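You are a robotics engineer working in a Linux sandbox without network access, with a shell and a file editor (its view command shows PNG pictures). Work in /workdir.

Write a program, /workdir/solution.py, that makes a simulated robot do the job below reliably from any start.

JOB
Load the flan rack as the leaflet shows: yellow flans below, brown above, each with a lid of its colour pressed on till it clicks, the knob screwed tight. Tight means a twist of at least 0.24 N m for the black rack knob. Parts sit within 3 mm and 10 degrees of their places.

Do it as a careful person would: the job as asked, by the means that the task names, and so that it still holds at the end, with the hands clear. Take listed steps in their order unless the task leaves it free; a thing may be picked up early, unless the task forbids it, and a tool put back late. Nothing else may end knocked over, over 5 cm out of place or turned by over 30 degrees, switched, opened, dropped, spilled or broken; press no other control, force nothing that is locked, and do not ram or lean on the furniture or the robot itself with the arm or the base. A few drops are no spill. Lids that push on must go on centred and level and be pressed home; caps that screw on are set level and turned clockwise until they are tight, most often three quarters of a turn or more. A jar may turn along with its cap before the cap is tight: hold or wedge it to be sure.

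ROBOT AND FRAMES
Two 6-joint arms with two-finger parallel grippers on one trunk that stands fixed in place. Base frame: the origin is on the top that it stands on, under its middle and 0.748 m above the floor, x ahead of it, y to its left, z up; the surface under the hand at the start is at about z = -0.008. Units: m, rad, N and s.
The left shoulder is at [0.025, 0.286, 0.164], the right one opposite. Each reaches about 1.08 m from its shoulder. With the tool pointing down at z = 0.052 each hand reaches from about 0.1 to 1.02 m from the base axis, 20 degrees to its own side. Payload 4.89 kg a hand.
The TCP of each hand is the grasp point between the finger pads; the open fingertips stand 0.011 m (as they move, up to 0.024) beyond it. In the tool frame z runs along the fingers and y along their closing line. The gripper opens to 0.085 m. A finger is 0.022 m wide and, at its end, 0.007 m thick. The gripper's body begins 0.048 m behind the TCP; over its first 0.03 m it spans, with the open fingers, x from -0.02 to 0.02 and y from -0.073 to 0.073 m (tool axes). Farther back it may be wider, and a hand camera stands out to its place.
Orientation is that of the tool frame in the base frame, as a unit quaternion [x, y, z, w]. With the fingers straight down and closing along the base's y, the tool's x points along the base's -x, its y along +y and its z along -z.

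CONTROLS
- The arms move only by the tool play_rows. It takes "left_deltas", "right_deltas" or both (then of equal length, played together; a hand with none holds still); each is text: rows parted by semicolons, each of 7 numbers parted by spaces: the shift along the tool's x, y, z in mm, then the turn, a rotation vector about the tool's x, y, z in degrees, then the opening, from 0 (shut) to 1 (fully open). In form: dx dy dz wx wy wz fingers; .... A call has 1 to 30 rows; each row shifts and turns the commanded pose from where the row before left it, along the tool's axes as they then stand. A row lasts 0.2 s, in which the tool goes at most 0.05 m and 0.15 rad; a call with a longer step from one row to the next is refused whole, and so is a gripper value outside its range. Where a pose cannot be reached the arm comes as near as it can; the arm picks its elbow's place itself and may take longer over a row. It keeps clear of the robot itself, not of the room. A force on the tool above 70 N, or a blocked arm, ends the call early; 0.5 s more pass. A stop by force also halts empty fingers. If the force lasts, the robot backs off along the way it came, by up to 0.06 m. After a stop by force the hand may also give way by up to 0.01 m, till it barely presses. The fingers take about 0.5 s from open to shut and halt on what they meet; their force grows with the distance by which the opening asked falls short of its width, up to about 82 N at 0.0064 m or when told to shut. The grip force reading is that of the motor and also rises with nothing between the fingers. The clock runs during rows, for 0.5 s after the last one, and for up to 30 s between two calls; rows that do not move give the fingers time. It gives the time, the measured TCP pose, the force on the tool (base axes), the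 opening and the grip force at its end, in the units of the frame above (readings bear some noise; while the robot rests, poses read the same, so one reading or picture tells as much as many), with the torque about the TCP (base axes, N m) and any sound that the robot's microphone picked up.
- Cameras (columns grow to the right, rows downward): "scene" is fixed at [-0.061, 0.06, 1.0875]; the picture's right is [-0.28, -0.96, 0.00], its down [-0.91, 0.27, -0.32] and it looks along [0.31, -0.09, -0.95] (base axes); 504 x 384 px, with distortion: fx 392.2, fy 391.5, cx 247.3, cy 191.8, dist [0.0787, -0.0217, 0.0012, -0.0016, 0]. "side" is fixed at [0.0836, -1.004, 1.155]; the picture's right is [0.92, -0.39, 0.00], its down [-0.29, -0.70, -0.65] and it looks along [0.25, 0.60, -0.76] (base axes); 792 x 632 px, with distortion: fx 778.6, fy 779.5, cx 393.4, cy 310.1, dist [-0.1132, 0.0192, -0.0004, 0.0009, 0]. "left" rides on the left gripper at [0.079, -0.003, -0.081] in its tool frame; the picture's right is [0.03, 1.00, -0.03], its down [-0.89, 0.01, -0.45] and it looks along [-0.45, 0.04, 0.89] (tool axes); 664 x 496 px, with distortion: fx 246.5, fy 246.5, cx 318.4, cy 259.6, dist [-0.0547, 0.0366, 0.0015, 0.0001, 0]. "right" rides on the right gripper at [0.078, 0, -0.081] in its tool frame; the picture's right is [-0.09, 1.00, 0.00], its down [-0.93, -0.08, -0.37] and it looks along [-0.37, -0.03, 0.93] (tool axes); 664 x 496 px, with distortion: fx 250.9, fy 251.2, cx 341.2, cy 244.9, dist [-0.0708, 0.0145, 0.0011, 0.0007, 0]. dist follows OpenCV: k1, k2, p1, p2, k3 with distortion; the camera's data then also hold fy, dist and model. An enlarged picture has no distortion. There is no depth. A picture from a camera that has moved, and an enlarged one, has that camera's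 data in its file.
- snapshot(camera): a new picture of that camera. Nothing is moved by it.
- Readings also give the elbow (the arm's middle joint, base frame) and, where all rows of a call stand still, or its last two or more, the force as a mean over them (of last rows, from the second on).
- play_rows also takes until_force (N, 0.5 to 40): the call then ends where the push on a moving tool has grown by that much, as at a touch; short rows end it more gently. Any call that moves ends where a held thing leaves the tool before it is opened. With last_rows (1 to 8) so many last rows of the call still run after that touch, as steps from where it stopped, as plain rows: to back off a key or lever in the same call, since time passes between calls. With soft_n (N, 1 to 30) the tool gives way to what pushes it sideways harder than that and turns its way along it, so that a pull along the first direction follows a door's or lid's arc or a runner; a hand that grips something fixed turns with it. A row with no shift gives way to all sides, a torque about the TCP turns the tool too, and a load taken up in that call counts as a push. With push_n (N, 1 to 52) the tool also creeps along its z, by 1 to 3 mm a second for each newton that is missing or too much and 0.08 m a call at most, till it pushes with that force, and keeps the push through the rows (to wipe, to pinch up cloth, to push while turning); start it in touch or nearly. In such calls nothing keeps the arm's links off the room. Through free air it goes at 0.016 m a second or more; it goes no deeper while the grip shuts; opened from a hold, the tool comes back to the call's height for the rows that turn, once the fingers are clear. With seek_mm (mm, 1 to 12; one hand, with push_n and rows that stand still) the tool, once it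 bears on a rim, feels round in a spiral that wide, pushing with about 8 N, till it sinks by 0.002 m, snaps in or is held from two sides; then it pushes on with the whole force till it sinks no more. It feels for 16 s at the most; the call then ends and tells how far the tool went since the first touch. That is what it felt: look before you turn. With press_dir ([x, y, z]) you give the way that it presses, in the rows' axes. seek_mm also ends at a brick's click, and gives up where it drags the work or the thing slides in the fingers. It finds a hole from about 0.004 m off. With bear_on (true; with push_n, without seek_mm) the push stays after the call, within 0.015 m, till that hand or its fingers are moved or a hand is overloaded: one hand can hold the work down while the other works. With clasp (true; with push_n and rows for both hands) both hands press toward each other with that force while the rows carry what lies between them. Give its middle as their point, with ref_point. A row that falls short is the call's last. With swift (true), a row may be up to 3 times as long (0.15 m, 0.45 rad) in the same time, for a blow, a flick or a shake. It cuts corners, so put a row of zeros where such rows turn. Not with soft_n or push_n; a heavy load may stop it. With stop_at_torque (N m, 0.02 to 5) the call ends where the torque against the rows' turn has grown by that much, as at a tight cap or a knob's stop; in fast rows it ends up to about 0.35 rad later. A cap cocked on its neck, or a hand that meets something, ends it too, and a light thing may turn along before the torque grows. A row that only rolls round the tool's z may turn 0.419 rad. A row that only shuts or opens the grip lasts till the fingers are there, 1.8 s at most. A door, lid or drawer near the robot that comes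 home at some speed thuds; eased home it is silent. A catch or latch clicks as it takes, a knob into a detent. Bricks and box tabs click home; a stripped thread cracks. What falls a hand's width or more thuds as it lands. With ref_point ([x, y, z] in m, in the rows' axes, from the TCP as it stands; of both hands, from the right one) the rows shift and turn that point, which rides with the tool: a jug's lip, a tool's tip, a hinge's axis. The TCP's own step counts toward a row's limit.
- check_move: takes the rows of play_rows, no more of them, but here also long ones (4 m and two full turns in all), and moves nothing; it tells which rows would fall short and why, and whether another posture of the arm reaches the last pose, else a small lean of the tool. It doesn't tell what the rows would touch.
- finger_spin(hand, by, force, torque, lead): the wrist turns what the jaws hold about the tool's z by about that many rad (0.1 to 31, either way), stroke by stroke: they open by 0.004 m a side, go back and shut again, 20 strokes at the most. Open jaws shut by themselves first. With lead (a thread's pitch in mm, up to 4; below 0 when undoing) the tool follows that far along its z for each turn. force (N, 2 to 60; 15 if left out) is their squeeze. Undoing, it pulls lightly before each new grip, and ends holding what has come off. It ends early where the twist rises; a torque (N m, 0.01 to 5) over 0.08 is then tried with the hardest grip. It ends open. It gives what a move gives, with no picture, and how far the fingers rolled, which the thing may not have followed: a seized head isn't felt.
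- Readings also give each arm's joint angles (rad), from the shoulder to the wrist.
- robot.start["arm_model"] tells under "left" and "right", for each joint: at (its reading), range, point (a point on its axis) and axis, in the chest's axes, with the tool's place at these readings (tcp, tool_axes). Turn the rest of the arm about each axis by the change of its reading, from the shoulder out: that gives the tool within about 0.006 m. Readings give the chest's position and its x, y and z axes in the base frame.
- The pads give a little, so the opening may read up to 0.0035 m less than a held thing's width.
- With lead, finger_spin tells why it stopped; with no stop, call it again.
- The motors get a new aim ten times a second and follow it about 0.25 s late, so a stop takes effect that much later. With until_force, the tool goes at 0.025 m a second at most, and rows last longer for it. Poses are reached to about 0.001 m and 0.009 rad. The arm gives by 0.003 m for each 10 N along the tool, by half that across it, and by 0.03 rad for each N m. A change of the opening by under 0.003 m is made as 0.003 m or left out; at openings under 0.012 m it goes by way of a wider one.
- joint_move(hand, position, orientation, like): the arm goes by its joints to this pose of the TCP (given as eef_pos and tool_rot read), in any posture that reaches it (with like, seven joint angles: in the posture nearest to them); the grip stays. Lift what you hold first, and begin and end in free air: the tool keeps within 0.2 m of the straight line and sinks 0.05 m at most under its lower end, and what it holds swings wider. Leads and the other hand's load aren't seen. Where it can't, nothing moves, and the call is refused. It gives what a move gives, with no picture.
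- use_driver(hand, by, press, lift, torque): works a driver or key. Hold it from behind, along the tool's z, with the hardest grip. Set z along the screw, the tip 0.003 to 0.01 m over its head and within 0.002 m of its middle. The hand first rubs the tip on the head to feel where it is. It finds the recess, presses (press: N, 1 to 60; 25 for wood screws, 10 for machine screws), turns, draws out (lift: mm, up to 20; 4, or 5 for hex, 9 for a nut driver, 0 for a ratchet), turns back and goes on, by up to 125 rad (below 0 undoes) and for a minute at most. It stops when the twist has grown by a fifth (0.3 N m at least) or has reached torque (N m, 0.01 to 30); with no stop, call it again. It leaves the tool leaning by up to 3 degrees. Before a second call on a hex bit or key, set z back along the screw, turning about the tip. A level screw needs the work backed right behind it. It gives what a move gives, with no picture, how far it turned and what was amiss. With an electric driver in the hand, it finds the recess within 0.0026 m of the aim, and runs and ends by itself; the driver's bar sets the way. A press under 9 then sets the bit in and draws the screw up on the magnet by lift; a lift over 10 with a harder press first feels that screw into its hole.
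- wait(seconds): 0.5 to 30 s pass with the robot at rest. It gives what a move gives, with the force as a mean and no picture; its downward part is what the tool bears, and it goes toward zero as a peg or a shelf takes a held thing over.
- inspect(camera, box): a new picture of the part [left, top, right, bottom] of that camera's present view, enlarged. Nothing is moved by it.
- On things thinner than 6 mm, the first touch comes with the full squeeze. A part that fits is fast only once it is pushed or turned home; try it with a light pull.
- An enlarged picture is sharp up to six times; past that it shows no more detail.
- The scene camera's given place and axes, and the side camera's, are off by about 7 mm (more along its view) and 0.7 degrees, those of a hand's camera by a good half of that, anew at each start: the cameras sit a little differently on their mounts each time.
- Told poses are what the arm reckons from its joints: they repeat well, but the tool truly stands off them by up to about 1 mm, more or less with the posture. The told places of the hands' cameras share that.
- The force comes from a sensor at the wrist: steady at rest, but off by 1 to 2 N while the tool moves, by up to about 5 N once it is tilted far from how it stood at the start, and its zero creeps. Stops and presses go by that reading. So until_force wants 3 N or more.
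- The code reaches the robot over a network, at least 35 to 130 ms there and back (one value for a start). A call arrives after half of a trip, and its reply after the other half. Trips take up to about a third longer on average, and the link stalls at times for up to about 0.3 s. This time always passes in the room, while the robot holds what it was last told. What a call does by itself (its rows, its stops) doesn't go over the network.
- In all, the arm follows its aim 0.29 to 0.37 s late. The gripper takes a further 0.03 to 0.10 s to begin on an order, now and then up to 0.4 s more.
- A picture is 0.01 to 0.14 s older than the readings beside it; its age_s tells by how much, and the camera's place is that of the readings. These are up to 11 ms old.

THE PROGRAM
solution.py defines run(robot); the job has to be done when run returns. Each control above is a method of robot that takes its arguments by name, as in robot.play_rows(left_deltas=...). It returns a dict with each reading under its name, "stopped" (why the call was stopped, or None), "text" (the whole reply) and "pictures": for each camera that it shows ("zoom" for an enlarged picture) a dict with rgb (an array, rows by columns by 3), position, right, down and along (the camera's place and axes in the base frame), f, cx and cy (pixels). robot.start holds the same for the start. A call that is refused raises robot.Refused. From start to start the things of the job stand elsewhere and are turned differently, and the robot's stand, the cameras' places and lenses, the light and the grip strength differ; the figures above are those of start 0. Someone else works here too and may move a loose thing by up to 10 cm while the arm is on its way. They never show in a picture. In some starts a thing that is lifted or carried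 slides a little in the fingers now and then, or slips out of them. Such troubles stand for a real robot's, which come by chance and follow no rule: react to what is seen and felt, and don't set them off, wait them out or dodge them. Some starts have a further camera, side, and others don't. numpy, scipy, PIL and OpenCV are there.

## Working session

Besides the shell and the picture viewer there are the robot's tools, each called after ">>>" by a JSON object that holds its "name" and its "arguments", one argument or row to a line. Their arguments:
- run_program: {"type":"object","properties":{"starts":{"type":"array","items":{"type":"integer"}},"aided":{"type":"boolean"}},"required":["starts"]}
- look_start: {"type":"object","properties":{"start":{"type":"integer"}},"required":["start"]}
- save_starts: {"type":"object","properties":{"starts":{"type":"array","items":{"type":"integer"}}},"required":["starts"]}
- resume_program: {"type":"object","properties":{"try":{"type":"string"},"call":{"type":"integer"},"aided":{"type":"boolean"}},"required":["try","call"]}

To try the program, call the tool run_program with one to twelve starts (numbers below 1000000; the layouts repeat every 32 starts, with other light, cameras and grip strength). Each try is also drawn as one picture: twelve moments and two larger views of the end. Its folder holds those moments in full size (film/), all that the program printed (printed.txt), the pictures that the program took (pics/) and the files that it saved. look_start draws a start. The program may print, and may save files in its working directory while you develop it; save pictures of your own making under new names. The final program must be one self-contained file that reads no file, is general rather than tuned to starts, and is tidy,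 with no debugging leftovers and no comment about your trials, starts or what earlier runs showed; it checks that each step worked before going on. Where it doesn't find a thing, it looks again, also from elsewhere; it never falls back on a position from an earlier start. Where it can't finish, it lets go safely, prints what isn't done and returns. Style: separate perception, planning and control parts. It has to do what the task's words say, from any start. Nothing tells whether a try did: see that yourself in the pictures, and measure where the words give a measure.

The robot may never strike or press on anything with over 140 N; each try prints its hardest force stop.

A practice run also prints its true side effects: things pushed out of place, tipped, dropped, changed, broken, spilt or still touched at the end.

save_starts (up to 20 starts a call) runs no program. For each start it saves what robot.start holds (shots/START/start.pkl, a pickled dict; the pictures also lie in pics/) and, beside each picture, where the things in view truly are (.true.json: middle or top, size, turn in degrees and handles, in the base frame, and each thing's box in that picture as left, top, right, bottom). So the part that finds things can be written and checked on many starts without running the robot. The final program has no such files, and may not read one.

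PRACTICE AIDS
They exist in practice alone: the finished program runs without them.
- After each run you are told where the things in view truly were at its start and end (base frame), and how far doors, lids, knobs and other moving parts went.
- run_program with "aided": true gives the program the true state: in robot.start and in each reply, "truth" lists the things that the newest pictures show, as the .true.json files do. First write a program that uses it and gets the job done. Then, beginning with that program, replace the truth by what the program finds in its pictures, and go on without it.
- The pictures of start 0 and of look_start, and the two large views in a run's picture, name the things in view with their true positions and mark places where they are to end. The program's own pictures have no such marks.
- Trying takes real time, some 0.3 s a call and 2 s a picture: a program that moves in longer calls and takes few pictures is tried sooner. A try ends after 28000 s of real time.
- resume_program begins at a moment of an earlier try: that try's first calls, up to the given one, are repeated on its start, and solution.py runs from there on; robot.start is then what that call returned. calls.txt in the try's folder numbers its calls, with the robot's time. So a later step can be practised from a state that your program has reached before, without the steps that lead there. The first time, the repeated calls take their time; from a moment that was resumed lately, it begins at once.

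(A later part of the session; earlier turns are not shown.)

```bash
cd /workdir && ls -R src dev | head -50 && cat src/a_geometry.py
```

```text
dev:
base0.py
cal0.py
cal6.pkl
corr8.pkl
lib.py
m.png
m2.png
meas.py
meas2.py
meas3.py
mont.py
sc0.png
sc1.png
sc2.png
sc3.png
showlog.py
summ.py
summ2.py
t1.py
t2.py

src:
a_geometry.py
b_perception.py
"""Loads the flan rack: two tiers of lidded flans, the spoked guard and the knob."""

from dataclasses import dataclass, field
from functools import cached_property
from itertools import product

import cv2
import numpy as np
from scipy.optimize import least_squares
from scipy.spatial.transform import Rotation

MM = 1e-3
DEG = np.pi / 180
UP = np.array([0.0, 0.0, 1.0])
THIRDS = np.array([0, 120, 240]) * DEG


class Setback(Exception):
    """A step did not work out."""


# ======================================================================================
# Geometry: poses, and the shapes of the hand and of the things
# ======================================================================================

def turn(vector):
    return Rotation.from_rotvec(vector).as_matrix()


def turn_vector(matrix):
    return Rotation.from_matrix(matrix).as_rotvec()


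def heading(angle):
    return np.stack([np.cos(angle), np.sin(angle), np.zeros_like(angle)], -1)


def unit(vectors):
    return vectors / np.maximum(np.linalg.norm(vectors, axis=-1, keepdims=True), 1e-12)


def wrap(angle, period=2 * np.pi):
    return (angle + period / 2) % period - period / 2


class Pose:
    """A position p and a rotation matrix R."""

    def __init__(self, p=(0, 0, 0), R=None):
        self.p = np.array(p, float)
        self.R = np.eye(3) if R is None else np.array(R, float)

    @staticmethod
    def upright(p, yaw=0.0):
        return Pose(p, turn(UP * yaw))

    def __matmul__(self, other):
        return Pose(self.p + self.R @ other.p, self.R @ other.R)

    def inverse(self):
        return Pose(-self.p @ self.R, self.R.T)

    def outward(self, points):
        return np.asarray(points) @ self.R.T + self.p

    def inward(self, points):
        return (np.asarray(points) - self.p) @ self.R

    def shifted(self, by):
        return Pose(self.p + by, self.R)

    def raised(self, by):
        return self.shifted(UP * by)

    def turned(self, vector, about):
        R = turn(vector)
        return Pose(about + R @ (self.p - about), R @ self.R)

    def gap(self, other):
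        """Distance and angle to another pose."""
        return np.linalg.norm(other.p - self.p), np.linalg.norm(turn_vector(self.R.T @ other.R))

    def levelled(self):
        """The pose with its z axis set upright by the shortest turn."""
        return self.turned(unit(np.cross(self.R[:, 2], UP)) * self.lean, self.p)

    @property
    def yaw(self):
        return np.arctan2(self.R[1, 0] - self.R[0, 1], self.R[0, 0] + self.R[1, 1])

    @property
    def lean(self):
        return np.arccos(np.clip(self.R[2, 2], -1, 1))


def hand_rotation(yaw, tilt=0.0):
    """Fingers down, the camera facing along yaw; a tilt leans the wrist that way."""
    return turn(UP * yaw) @ np.diag([-1.0, 1.0, -1.0]) @ turn([0, tilt, 0])


FULL_OPENING = 85 * MM
PAD_HALF_WIDTH = 11 * MM


def tip_reach(opening):
    """How far the fingertips stand beyond the TCP."""
    return np.sqrt((57.15 * MM) ** 2 - (opening / 2 - 5 * MM) ** 2) - 32.4 * MM


def hand_boxes(opening):
    """Low and high corners of boxes round the hand, in the tool frame; the camera's are last."""
    y, tip = opening / 2 / MM, tip_reach(opening) / MM
    finger = [((-11, y, tip - 38), (11, y + 7, tip)),
              ((-11, y, tip - 46), (11, y + 14, tip - 6)),
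              ((-20, y + 1, -85), (20, min(y + 36, 73), tip - 39))]
    mirrored = [((a[0], -b[1], a[2]), (b[0], -a[1], b[2])) for a, b in finger]
    body = [((-20, -73, -102), (20, 73, -48)), ((-38, -38, -160), (38, 38, -102)),
            ((-56, -19, -124), (-31, 19, -84)),
            ((38, -8, -130), (70, 8, -106)), ((60, -20, -118), (98, 20, -80))]
    return np.array(finger + mirrored + body) * MM


ALL_ROUND, NEAR_SIDE, FAR_SIDE = 0, 1, -1


def circle(radius, z, side=ALL_ROUND, at=(0, 0, 0), spacing=2.0):
    """Edge samples in mm: rows of point, tangent and the way the edge must face to be seen."""
    angle = np.linspace(0, 2 * np.pi, max(16, int(2 * np.pi * radius / spacing)), endpoint=False)
    out = heading(angle)
    return np.hstack([at + out * radius + UP * z, np.cross(UP, out), out * side])


def line(start, end, facing=(0, 0, 0), spacing=2.0):
    start, end = np.array(start, float), np.array(end, float)
    count = max(2, int(np.linalg.norm(end - start) / spacing))
    points = start + (np.arange(count)[:, None] + 0.5) / count * (end - start)
    return np.hstack([points, np.tile([*unit(end - start), *facing], (count, 1))])


def rectangle(length, width, z, corner):
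    a, b = length / 2, width / 2
    return [edge for k in (-1, 1) for edge in (line((corner - a, k * b, z), (a - corner, k * b, z), spacing=4),
                                               line((k * a, corner - b, z), (k * a, b - corner, z), spacing=4))]


class Shape:
    """Visible edges and solid upright cylinders (x, y, radius, bottom, top), given in mm."""

    def __init__(self, edges, solids=(), period=0.0):
        rows = np.vstack(edges)
        self.points, self.tangents, self.facing = rows[:, :3] * MM, rows[:, 3:6], rows[:, 6:]
        self.solids = np.array(solids, float).reshape(-1, 5) * MM
        self.period = period


CUP_CIRCLE = 44.0
FOOT_TOP, POST_SHOULDER, POST_TOP = 10.6, 113.0, 148.0
CUP_FLOOR, CUP_RIM, TIER_HEIGHT = 3.5, 12.4, 53.8
FLAN_HEIGHT, LID_HEIGHT, LID_OVERLAP = 41.3, 11.5, 8.0
GUARD_HEIGHT, KNOB_HEIGHT = 17.3, 30.0
CUPS = heading(THIRDS) * CUP_CIRCLE


def post_edges():
    """The three-sided post, a flat toward each cup, and the end of its stud."""
    edges = [circle(2.9, POST_TOP - 0.3)]
    for out in heading(THIRDS):
        a, b = (out * 4.65 + np.cross(UP, out) * k * 6.6 for k in (-1, 1))
        edges.append(line(a + UP * POST_SHOULDER, b + UP * POST_SHOULDER, spacing=0.7))
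        edges += [line(c + UP * (FOOT_TOP + 4), c + UP * POST_SHOULDER, unit(c), 4.0) for c in (a, b)]
    return edges


def spoke_edges():
    return [line(out * 15 + side + UP * 3, out * 39 + side + UP * 3)
            for out in heading(np.arange(6) * 60 * DEG) for side in (np.cross(UP, out) * k * 2.5 for k in (-1, 1))]


SHAPES = {
    "foot": Shape([circle(66.4, FOOT_TOP), circle(67.5, 4.6, NEAR_SIDE)], [(0, 0, 67, 4.6, FOOT_TOP)]),
    "post": Shape(post_edges(), [(0, 0, 7, FOOT_TOP, POST_SHOULDER), (0, 0, 3.8, POST_SHOULDER, POST_TOP)],
                  120 * DEG),
    "tier": Shape([circle(11.9, TIER_HEIGHT - 0.7, spacing=1.0)]
                  + [edge for at in CUPS for edge in (
                      circle(7.5, CUP_FLOOR, at=at, spacing=1.0), circle(21.6, CUP_FLOOR, FAR_SIDE, at),
                      circle(25.3, CUP_RIM, at=at), circle(26.2, CUP_RIM - 0.9, at=at))],
                  [(0, 0, 12, 0, TIER_HEIGHT)] + [(x, y, 26.2, 0, CUP_RIM) for x, y, _ in CUPS], 120 * DEG),
    "flan": Shape([circle(24.0, FLAN_HEIGHT, spacing=1.0), circle(20.5, 0.5, NEAR_SIDE, spacing=3.0)],
                  [(0, 0, 21, 0, 16), (0, 0, 23, 16, 32), (0, 0, 25, 32, FLAN_HEIGHT)]),
    "lid": Shape([circle(27.0, LID_HEIGHT - 1, FAR_SIDE, spacing=1.0), circle(27.7, 0.3, NEAR_SIDE, spacing=1.0),
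                  circle(22.9, LID_HEIGHT), circle(22.0, LID_HEIGHT - 1.6, FAR_SIDE)],
                 [(0, 0, 27.7, 0, LID_HEIGHT)]),
    "guard": Shape([circle(49.6, 2.8), circle(40.4, 2.8), circle(12.0, GUARD_HEIGHT, spacing=1.0),
                    circle(4.35, GUARD_HEIGHT, spacing=0.5)] + spoke_edges(),
                   [(0, 0, 12, 0, GUARD_HEIGHT), (0, 0, 50, 0, 3)], 60 * DEG),
    "knob": Shape([circle(15.5, KNOB_HEIGHT - 0.5, FAR_SIDE, spacing=1.0), circle(16.0, 17, NEAR_SIDE, spacing=1.0)],
                  [(0, 0, 11.5, 0, 17), (0, 0, 16.5, 17, KNOB_HEIGHT)]),
    "tray": Shape(rectangle(290, 210, 12, 15), period=np.pi),
    "basket": Shape(rectangle(275, 185, 70, 30), period=np.pi),
    "leaflet": Shape([line((139 * k, -210, 262 * k), (139 * k, 210, 262 * k), spacing=4) for k in (0, 1)],
                     period=2 * np.pi),
}


@dataclass(eq=False)
class Thing:
    """A thing in the room; its pose is that of the middle of its underside."""
    kind: str
    pose: Pose
    scale: float = 1.0
    colour: str = ""
    score: float = 0.0

    @property
    def shape(self):
        return SHAPES[self.kind]

    @property
    def solids(self):
        return self.shape.solids * self.scale

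    @property
    def height(self):
        return self.solids[:, 4].max()

    @property
    def radius(self):
        return (np.hypot(*self.solids[:, :2].T) + self.solids[:, 2]).max()

    @property
    def top(self):
        return self.pose.outward(UP * self.height)

    def at(self, pose):
        return Thing(self.kind, pose, self.scale, self.colour, self.score)

    def __str__(self):
        return f"{self.colour} {self.kind}".strip()
```

```bash
cd /workdir && cat src/b_perception.py && cat dev/lib.py && cat dev/t1.py && cat dev/base0.py && cat solution.py | tail -60
```

```text
# ======================================================================================
# Perception: camera views, calibration, and matching the shapes' edges to pictures
# ======================================================================================

class View:
    """A picture and the camera that took it; a hand camera also knows its own hand."""

    def __init__(self, picture, mount_error=Pose(), hand=None, opening=FULL_OPENING):
        axes = np.column_stack([picture["right"], picture["down"], picture["along"]])
        self.told = Pose(picture["position"], Rotation.from_matrix(axes).as_matrix())
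        self.camera = self.told @ mount_error
        self.rgb = np.ascontiguousarray(picture["rgb"], np.uint8)
        self.size = np.array(self.rgb.shape[1::-1])
        self.focal = np.array([picture["f"], picture.get("fy", picture["f"])])
        self.middle = np.array([picture["cx"], picture["cy"]])
        self.distortion = np.array(picture.get("dist", np.zeros(5)))[:4]
        self.hand, self.opening = hand, opening
        self.tones = cv2.GaussianBlur(np.log(self.rgb.astype(np.float32) + 20), (0, 0), 0.8)

    def project(self, points):
        local = self.camera.inward(points)
        depth = np.maximum(local[..., 2], 1 * MM)
        x, y = local[..., 0] / depth, local[..., 1] / depth
        k1, k2, p1, p2 = self.distortion
        r2 = x * x + y * y
        radial = 1 + k1 * r2 + k2 * r2 * r2
        bent = np.stack([x * radial + 2 * p1 * x * y + p2 * (r2 + 2 * x * x),
                         y * radial + 2 * p2 * x * y + p1 * (r2 + 2 * y * y)], -1)
        return np.where((r2 < 2)[..., None], bent * self.focal + self.middle, -1e3)

    def sample(self, image, pixels):
        pixels = np.asarray(pixels, np.float32)
        values = cv2.remap(image, pixels.reshape(len(pixels), -1, 2), None, cv2.INTER_LINEAR,
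                           borderMode=cv2.BORDER_REPLICATE)
        return values.reshape(*pixels.shape[:-1], -1)

    @cached_property
    def clear(self):
        """The part of the picture that the hand does not cover."""
        mask = np.zeros(self.rgb.shape[:2], np.uint8)
        mask[3:-3, 3:-3] = 255
        if self.hand is not None:
            for low, high in hand_boxes(self.opening)[:7]:
                local = self.camera.inward(self.hand.outward(list(product(*zip(low - 1 * MM, high + 1 * MM)))))
                flat = local[:, :2] / np.maximum(local[:, 2:], 1 * MM)
                r2 = np.minimum((flat ** 2).sum(1, keepdims=True), 1)
                pixels = flat * (1 + self.distortion[0] * r2) * self.focal + self.middle
                cv2.fillConvexPoly(mask, cv2.convexHull(pixels.astype(np.int32)), 0)
        return mask

    def sees(self, points, others=()):
        """Which points lie in the picture, hidden neither by the hand nor by the other things."""
        seen = self.sample(self.clear, self.project(points))[..., 0] > 128
        for other in others:
            seen &= ~hidden_by(other, points, self.camera.p)
        return seen


def hidden_by(thing, points, eye):
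    """Which points the thing's solids hide from the eye; a solid does not hide its own surface."""
    start = thing.pose.inward(points)
    ray = thing.pose.inward(eye) - start
    hidden = np.zeros(len(points), bool)
    for x, y, radius, bottom, top in thing.solids:
        offset = start[:, :2] - (x, y)
        rise = np.maximum(ray[:, 2], 1e-6)
        enter, leave = np.maximum((bottom - start[:, 2]) / rise, 0), np.minimum((top - start[:, 2]) / rise, 1)
        nearest = -(offset * ray[:, :2]).sum(1) / np.maximum((ray[:, :2] ** 2).sum(1), 1e-12)
        miss = np.linalg.norm(offset + np.clip(nearest, enter, leave)[:, None] * ray[:, :2], axis=1)
        own = (np.linalg.norm(offset, axis=1) < radius + 1.5 * MM) & (start[:, 2] > bottom + 0.1 * MM)
        hidden |= (leave > enter) & (miss < radius + 0.5 * MM) & ~own
    return hidden


def ground_grid(centre, half, step):
    x, y = (c + np.arange(-round(h / step), round(h / step) + 1) * step
            for c, h in zip(centre[:2], np.broadcast_to(half, 2)))
    return np.stack(np.meshgrid(x, y, [centre[2]]), -1)[:, :, 0]


def track_marks(views, centre):
    """Sight lines (view, mark, xyz in the camera's axes) to marks near the table; zero if unseen."""
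    step, window = 0.7 * MM, (31, 31)
    grid = ground_grid(centre, 0.22, step)
    maps = []
    for view in views:
        grey = view.sample(view.tones, view.project(grid)).mean(2)
        grey -= cv2.GaussianBlur(grey, (0, 0), 5)
        grey /= np.sqrt(cv2.GaussianBlur(grey * grey, (0, 0), 8) + 0.008 ** 2)
        maps.append(np.clip(128 + 50 * grey * view.sees(grid), 0, 255).astype(np.uint8))
    marks = cv2.goodFeaturesToTrack(maps[0], 700, 0.01, 12, blockSize=15)
    if marks is None:
        raise Setback("the table shows no marks to calibrate a camera by")
    sights = np.zeros((len(views), len(marks), 3))
    for view, image, sight in zip(views, maps, sights):
        found, ok, _ = cv2.calcOpticalFlowPyrLK(maps[0], image, marks, None, winSize=window, maxLevel=3)
        for k in np.flatnonzero(ok):
            a, b = (cv2.getRectSubPix(m, window, at[k, 0].tolist()) for m, at in ((maps[0], marks), (image, found)))
            if b.std() > 5 and cv2.matchTemplate(a, b, cv2.TM_CCOEFF_NORMED)[0, 0] > 0.8:
                sight[k] = unit(view.camera.inward(grid[0, 0] + np.append(found[k, 0], 0) * step))
    return sights[:, sights.any(2).sum(0) >= 3]


def calibrate(views, centre):
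    """How a hand camera truly sits on its mount, and the table's height, from views of the table."""
    sights = track_marks(views, centre)
    seen = sights.any(2)
    if seen.shape[1] < 15:
        raise Setback("too few marks on the table to calibrate a camera by")

    def intersect(x):
        cameras = [view.told @ Pose(x[:3], turn(x[3:])) for view in views]
        eyes = np.array([camera.p for camera in cameras])
        rays = np.einsum("vij,vnj->vni", [camera.R for camera in cameras], sights)
        across = (np.eye(3) - rays[..., None] * rays[..., None, :]) * seen[..., None, None]
        marks = np.linalg.solve(across.sum(0), np.einsum("vnij,vj->ni", across, eyes)[..., None])[..., 0]
        return marks, np.einsum("vnij,vnj->vni", across, unit(marks - eyes[:, None]))

    def residuals(x):
        return np.concatenate([intersect(x)[1][seen].ravel() / 1e-3, x[:3] / (10 * MM), x[3:] / DEG])

    x = least_squares(residuals, np.zeros(6), loss="soft_l1", x_scale=1e-3).x
    x = least_squares(residuals, x, loss="cauchy", x_scale=1e-3).x
    marks, misses = intersect(x)
    heights = marks[np.linalg.norm(misses, axis=2).max(0) < 3e-3, 2]
    if len(heights) < 10:
        raise Setback("the views of a hand camera do not agree")
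    close = np.abs(heights - heights[:, None]) < 1 * MM
    return Pose(x[:3], turn(x[3:])), np.median(heights[close[close.sum(1).argmax()]])


def edge_directions(views, grid, step):
    """Mean over the views of the edges' doubled directions, laid onto a level grid."""
    total, count = np.zeros((*grid.shape[:2], 2), np.float32), np.zeros(grid.shape[:2], np.float32)
    for view in views:
        cell = step * view.focal[0] / max(view.camera.p[2] - grid[0, 0, 2], 0.03)
        tones = view.sample(cv2.GaussianBlur(view.tones, (0, 0), 0.5 * cell), view.project(grid))
        gx, gy = (cv2.Sobel(tones, cv2.CV_32F, k, 1 - k, scale=1 / 8) for k in (1, 0))
        xx, yy, xy = (gx * gx).sum(2), (gy * gy).sum(2), (gx * gy).sum(2)
        seen = view.sees(grid)
        total += np.stack([xx - yy, 2 * xy], -1) * (seen / (xx + yy + 0.04 ** 2))[..., None]
        count += seen
    return total / np.maximum(count, min(len(views), 1.5))[..., None]


def scan(views, kind, centre, half, step, scale=1.0, count=1):
    """The best matches for a level thing whose underside lies at the centre's height."""
    shape = SHAPES[kind]
    grid = ground_grid(centre, half, step)
    level = np.abs(shape.tangents[:, 2]) < 0.1
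    if len(views) == 1:
        level &= shape.facing @ (views[0].camera.p - centre) >= 0
    layers = [(level & (shape.points[:, 2] == z), edge_directions(views, grid + UP * z * scale, step))
              for z in np.unique(shape.points[level, 2])]
    reach = int(np.linalg.norm(shape.points[:, :2], axis=1).max() * scale / step) + 2
    yaws = np.arange(0, shape.period, 1.5 / reach) if shape.period else [0.0]
    best, best_yaw = np.full(grid.shape[:2], -1, np.float32), np.zeros(grid.shape[:2])
    for yaw in yaws:
        cells = np.rint(shape.points @ turn(UP * yaw).T * scale / step).astype(int) + reach
        doubled = 2 * (np.arctan2(shape.tangents[:, 1], shape.tangents[:, 0]) + yaw)
        score = np.zeros_like(best)
        for (chosen, directions), (k, wave) in product(layers, enumerate((np.cos, np.sin))):
            kernel = np.zeros((2 * reach + 1, 2 * reach + 1), np.float32)
            np.add.at(kernel, (cells[chosen, 1], cells[chosen, 0]), -wave(doubled[chosen]) / level.sum())
            score += cv2.filter2D(directions[..., k], -1, kernel, borderType=cv2.BORDER_CONSTANT)
        best_yaw[score > best] = yaw
        best = np.maximum(best, score)
    found = []
    for _ in range(count):
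        cell = np.unravel_index(best.argmax(), best.shape)
        found.append(Thing(kind, Pose.upright(grid[cell], best_yaw[cell]), scale, score=float(best[cell])))
        cv2.circle(best, (int(cell[1]), int(cell[0])), reach, -1, -1)
    return found

import glob,pickle,json,sys,time,re
for _f in sorted(glob.glob('/workdir/src/*.py')): exec(compile(open(_f).read(),_f,'exec'))
np.set_printoptions(precision=2,suppress=True,linewidth=200)
def truth(s):
    T={}
    for f in glob.glob(f'/workdir/shots/{s%32}/pics/*.true.json'):
        for t in json.load(open(f))['things']: T[(t['name'],tuple(t['centre']))]=t
    out=[]
    sc=np.mean([t['size'][0]/.1349*.5+t['size'][2]/.1482*.5 for t in T.values() if t['name']=='rack foot'])
    for t in T.values():
        k=t['name'].split()[-1]; c='' if k not in('flan','lid') else 'yellow' if t['name'].split()[0] in('egg','yellow') else 'brown'
        out.append(Thing(k,Pose.upright([*t['centre'][:2],t['foot_top_z'][0]],t['yaw']*DEG),sc,c,t['tilt']))
    return out
def mont(ims,cols,w,out='/workdir/dev/m.png'):
    h=int(w*ims[0].shape[0]/ims[0].shape[1]); ims=[cv2.resize(i,(w,h),interpolation=cv2.INTER_AREA) for i in ims]
    while len(ims)%cols: ims.append(np.zeros_like(ims[0]))
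    cv2.imwrite(out,np.vstack([np.hstack(ims[i:i+cols]) for i in range(0,len(ims),cols)])[:,:,::-1])
def logview(e,m=Pose()): return View(e['pic'],m,Pose(e['p'],Rotation.from_quat(e['q']).as_matrix()),e['w'])
from lib import *
out={}
for s in [0, 3, 6, 11, 15, 17, 19, 21, 24, 29]:
    L=pickle.load(open(f'runs/006_start{s}/log.pkl','rb')); z=[t for t in truth(s) if t.kind=='foot'][0].pose.p[2]
    for side,sg in (('right',-1),('left',1)):
        r=[]
        for zoom in (False,True):
            V=[logview(e) for e in L if e['side']==side and e['tag'].endswith('_z')==zoom]; c=np.array([.33,sg*.14,0])
            n=track_marks(V,c).any(2).sum(1)
            m,h=calibrate(V,c); r.append(m.outward([0,.03,.13])-[0,.03,.13]); r.append(np.array([h-z])); r.append(np.array([n.min(),n.max()])/1e3)
        out[s,side]=(m.p,m.R,h)
        print(s,side,*[a*1e3 for a in r])
pickle.dump(out,open('dev/cal6.pkl','wb'))
import numpy as np, cv2, pickle, json
from scipy.spatial.transform import Rotation as Rot
def down(yaw=0., pitch=0.):
    return (Rot.from_euler('z',yaw,degrees=True)*Rot.from_quat([0,1,0,0])*Rot.from_euler('y',pitch,degrees=True))
class Arm:
    def __init__(s,robot,side):
        s.r=robot; s.side=side; s.take(robot.start); s.g=min(1,s.w/0.085); s.cp=s.p.copy(); s.cR=s.R
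    def take(s,o):
        s.o=o
        s.p=np.array(o[s.side+'_eef_pos']); s.R=Rot.from_quat(o[s.side+'_tool_rot']); s.w=o[s.side+'_gripper_width']
        s.F=np.array(o[s.side+'_contact_force']); s.T=np.array(o[s.side+'_wrist_torque'])
    def rows(s,p,R,step=0.045,g=None,n=None):
        p=np.array(p,float)
        rv=(s.cR.inv()*R).as_rotvec()
        n=n or max(1,int(np.ceil(max(np.linalg.norm(p-s.cp)/step,np.linalg.norm(rv)/0.14))))
        out=[]; Rc=s.cR
        if g is not None: s.g=g
        for i in range(n):
            out.append([*(Rc.inv().apply((p-s.cp)/n)*1000),*np.degrees(rv/n),s.g]); Rc=Rc*Rot.from_rotvec(rv/n)
        s.cp=p; s.cR=R
        return out
    def play(s,rows,**k):
        for i in range(0,len(rows),30):
            o=s.r.play_rows(**{s.side+'_deltas':'; '.join(' '.join('%.4f'%v for v in r) for r in rows[i:i+30])},**k); s.take(o)
            if o['stopped']:
                print('STOP',o['stopped']); s.cp=s.p.copy(); s.cR=s.R; break
        return o
    def go(s,p,R=None,step=0.045,g=None,n=None,**k):
        o=s.play(s.rows(p,R if R is not None else s.cR,step,g,n),**k)
        print(s.side,'t',o['t'],'p',s.p,'err',np.round((s.p-p)*1000,1),np.round(np.degrees((s.cR.inv()*s.R).as_rotvec()),2),'F',s.F,'T',s.T,'w',s.w,o[s.side+'_grasp_force'])
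        return o
    def grip(s,w):
        return s.go(s.cp,g=w/0.085)
def proj(c,P):
    d=np.array(P)-c['position']; x=d@c['right']/(d@c['along']); y=d@c['down']/(d@c['along'])
    k=c.get('dist',np.zeros(5)); r=x*x+y*y; a=1+k[0]*r+k[1]*r*r
    return np.array([c['f']*x*a+c['cx'],c.get('fy',c['f'])*y*a+c['cy']])
def zoom(robot,name,c,P,rad):
    u=proj(c,P); h=rad*c['f']/((np.array(P)-c['position'])@c['along'])
    H,W=c['rgb'].shape[:2]
    o=robot.inspect(camera=name,box=[max(0,int(u[0]-h)),max(0,int(u[1]-h)),min(W,int(u[0]+h)),min(H,int(u[1]+h))])
    z=o['pictures']['zoom']; print('zoom',name,2*h,z['rgb'].shape,z['f'],o.get('t'))
    return o
def snap(A,tag,P=None,rad=None):
    o=A.r.snapshot(camera=A.side); c=o['pictures'][A.side]
    LOG.append(dict(tag=tag,side=A.side,pic=c,p=A.p,q=A.R.as_quat(),cp=A.cp,cq=A.cR.as_quat(),j=A.o[A.side+'_joint angles'],w=A.w))
    if P is not None: zm(A,tag,c,P,rad)
    return c
def zm(A,tag,c,P,rad):
    z=zoom(A.r,A.side,c,P,rad)['pictures']['zoom']
    LOG.append(dict(tag=tag+'_z',side=A.side,pic=z,p=A.p,q=A.R.as_quat(),cp=A.cp,cq=A.cR.as_quat(),j=A.o[A.side+'_joint angles'],w=A.w))
LOG=[]
CAM=np.array([0.079,0,-0.081])
def camgo(A,cam,R):
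    rows=A.rows(np.array(cam)-R.apply(CAM),R)+[[0]*6+[A.g]]*3
    o=A.play(rows); print(A.side,A.p,np.round((A.p-A.cp)*1000,1),np.round(np.degrees((A.cR.inv()*A.R).as_rotvec()),2),o[A.side+'_joint angles'])
def dump(): pickle.dump(LOG,open('log.pkl','wb'))
    def take(s,o):
        s.o=o
        s.p=np.array(o[s.side+'_eef_pos']); s.R=Rot.from_quat(o[s.side+'_tool_rot']); s.w=o[s.side+'_gripper_width']
        s.F=np.array(o[s.side+'_contact_force']); s.T=np.array(o[s.side+'_wrist_torque'])
    def rows(s,p,R,step=0.045,g=None,n=None):
        p=np.array(p,float)
        rv=(s.cR.inv()*R).as_rotvec()
        n=n or max(1,int(np.ceil(max(np.linalg.norm(p-s.cp)/step,np.linalg.norm(rv)/0.14))))
        out=[]; Rc=s.cR
        if g is not None: s.g=g
        for i in range(n):
            out.append([*(Rc.inv().apply((p-s.cp)/n)*1000),*np.degrees(rv/n),s.g]); Rc=Rc*Rot.from_rotvec(rv/n)
        s.cp=p; s.cR=R
        return out
    def play(s,rows,**k):
        for i in range(0,len(rows),30):
            o=s.r.play_rows(**{s.side+'_deltas':'; '.join(' '.join('%.4f'%v for v in r) for r in rows[i:i+30])},**k); s.take(o)
            if o['stopped']:
                print('STOP',o['stopped']); s.cp=s.p.copy(); s.cR=s.R; break
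        return o
    def go(s,p,R=None,step=0.045,g=None,n=None,**k):
        o=s.play(s.rows(p,R if R is not None else s.cR,step,g,n),**k)
        print(s.side,'t',o['t'],'p',s.p,'err',np.round((s.p-p)*1000,1),np.round(np.degrees((s.cR.inv()*s.R).as_rotvec()),2),'F',s.F,'T',s.T,'w',s.w,o[s.side+'_grasp_force'])
        return o
    def grip(s,w):
        return s.go(s.cp,g=w/0.085)
def proj(c,P):
    d=np.array(P)-c['position']; x=d@c['right']/(d@c['along']); y=d@c['down']/(d@c['along'])
    k=c.get('dist',np.zeros(5)); r=x*x+y*y; a=1+k[0]*r+k[1]*r*r
    return np.array([c['f']*x*a+c['cx'],c.get('fy',c['f'])*y*a+c['cy']])
def zoom(robot,name,c,P,rad):
    u=proj(c,P); h=rad*c['f']/((np.array(P)-c['position'])@c['along'])
    H,W=c['rgb'].shape[:2]
    o=robot.inspect(camera=name,box=[max(0,int(u[0]-h)),max(0,int(u[1]-h)),min(W,int(u[0]+h)),min(H,int(u[1]+h))])
    z=o['pictures']['zoom']; print('zoom',name,2*h,z['rgb'].shape,z['f'],o.get('t'))
    return o
def snap(A,tag,P=None,rad=None):
    o=A.r.snapshot(camera=A.side); c=o['pictures'][A.side]
    LOG.append(dict(tag=tag,side=A.side,pic=c,p=A.p,q=A.R.as_quat(),cp=A.cp,cq=A.cR.as_quat(),j=A.o[A.side+'_joint angles'],w=A.w))
    if P is not None: zm(A,tag,c,P,rad)
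    return c
def zm(A,tag,c,P,rad):
    z=zoom(A.r,A.side,c,P,rad)['pictures']['zoom']
    LOG.append(dict(tag=tag+'_z',side=A.side,pic=z,p=A.p,q=A.R.as_quat(),cp=A.cp,cq=A.cR.as_quat(),j=A.o[A.side+'_joint angles'],w=A.w))
LOG=[]
CAM=np.array([0.079,0,-0.081])
def camgo(A,cam,R):
    rows=A.rows(np.array(cam)-R.apply(CAM),R)+[[0]*6+[A.g]]*3
    o=A.play(rows); print(A.side,A.p,np.round((A.p-A.cp)*1000,1),np.round(np.degrees((A.cR.inv()*A.R).as_rotvec()),2),o[A.side+'_joint angles'])
def dump(): pickle.dump(LOG,open('log.pkl','wb'))
def run(robot):
    L=Arm(robot,'left'); R=Arm(robot,'right')
    L.go([0.40,0.42,0.32]); R.go([0.40,-0.42,0.32])
    for A,sg in ((R,1),(L,-1)):
        for i,(x,y,z,yaw,pitch) in enumerate([(0.36,-0.30,0.42,0,15),(0.40,-0.32,0.38,90,20),(0.42,-0.20,0.36,165,10),(0.22,-0.13,0.30,20,-10),(0.34,-0.04,0.36,-80,20)]):
            camgo(A,[x,sg*y,z],down(sg*yaw,pitch)); c=snap(A,'cal%d'%i,[0.33,-sg*0.14,0],0.17)
        A.go([0.40,-0.42*sg,0.32],down(0))
    o=robot.check_move(right_deltas='200 0 300 0 0 0 1; -100 0 0 0 0 0 1'); print(o)
    o=robot.check_move(right_deltas='0 200 100 0 0 100 1'); print(o)
    dump()
```

```bash
cd /workdir && sed -i 's/self.middle = np.array(\[picture\["cx"\], picture\["cy"\]\])/self.middle = np.array([picture["cx"], picture["cy"]]) - 0.5/' src/b_perception.py && grep -n "self.middle =" src/b_perception.py && time python dev/t1.py
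```

```text
16:        self.middle = np.array([picture["cx"], picture["cy"]]) - 0.5
0 right [-3.63  3.05  2.88] [0.27] [282. 416.] [-3.69  2.87  2.78] [0.2] [254. 408.]
0 left [-0.09 -3.13  1.3 ] [-1.87] [219. 338.] [-0.24 -2.82  1.16] [-1.86] [198. 306.]
3 right [-2.47  0.86 -1.1 ] [0.33] [223. 406.] [-2.59  1.31 -1.46] [0.97] [223. 356.]
3 left [ 0.19 -3.39 -2.38] [-0.69] [244. 408.] [ 0.07 -3.48 -2.53] [-0.41] [227. 325.]
6 right [-1.75  3.02 -1.68] [0.33] [327. 454.] [-1.87  2.98 -1.52] [0.33] [264. 379.]
6 left [-2.57  0.28 -4.63] [0.55] [229. 381.] [-2.73  0.17 -4.73] [0.32] [235. 334.]
11 right [ 3.45  3.57 -4.4 ] [-0.43] [255. 363.] [ 3.05  3.31 -4.45] [-0.11] [210. 312.]
11 left [-0.15 -1.63  8.68] [-0.18] [272. 440.] [-0.3  -1.76  8.74] [-0.28] [210. 322.]
15 right [1.92 0.74 2.5 ] [0.] [286. 413.] [1.5  0.34 2.46] [-0.05] [248. 334.]
15 left [-2.75 -2.87  5.76] [0.04] [201. 362.] [-2.96 -2.82  5.63] [0.16] [157. 277.]
17 right [ 0.67  1.04 -6.33] [-0.46] [158. 269.] [ 0.83  0.6  -6.13] [-0.78] [176. 272.]
17 left [-1.02 -1.25 -1.41] [0.27] [ 72. 132.] [-1.56 -1.59 -1.12] [-0.63] [ 82. 144.]
19 right [ 3.04 -0.45  0.06] [0.57] [161. 294.] [ 2.9  -0.43 -0.27] [0.59] [140. 246.]
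19 left [-1.06  0.55 -5.52] [0.52] [234. 456.] [-1.5   0.08 -5.49] [0.13] [198. 361.]
21 right [ 2.61 -1.03 -5.27] [-0.04] [ 73. 130.] [ 2.64 -1.68 -4.73] [-0.77] [ 76. 147.]
21 left [-8.28  3.16  2.32] [0.65] [180. 347.] [-8.54  3.18  2.57] [0.13] [119. 247.]
24 right [2.79 2.87 1.27] [1.18] [106. 223.] [2.67 2.97 1.5 ] [1.21] [ 65. 141.]
24 left [-2.7  -0.36  2.87] [-0.74] [168. 335.] [-2.72 -0.19  2.97] [-0.72] [111. 233.]
29 right [-4.01  0.25  1.43] [-0.4] [281. 433.] [-4.1   0.    1.55] [-0.73] [253. 421.]
29 left [-3.26  1.38  2.82] [0.5] [209. 414.] [-3.48  1.26  2.87] [0.71] [209. 331.]
real	1m4.634s
user	1m11.779s
sys	0m3.513s
```

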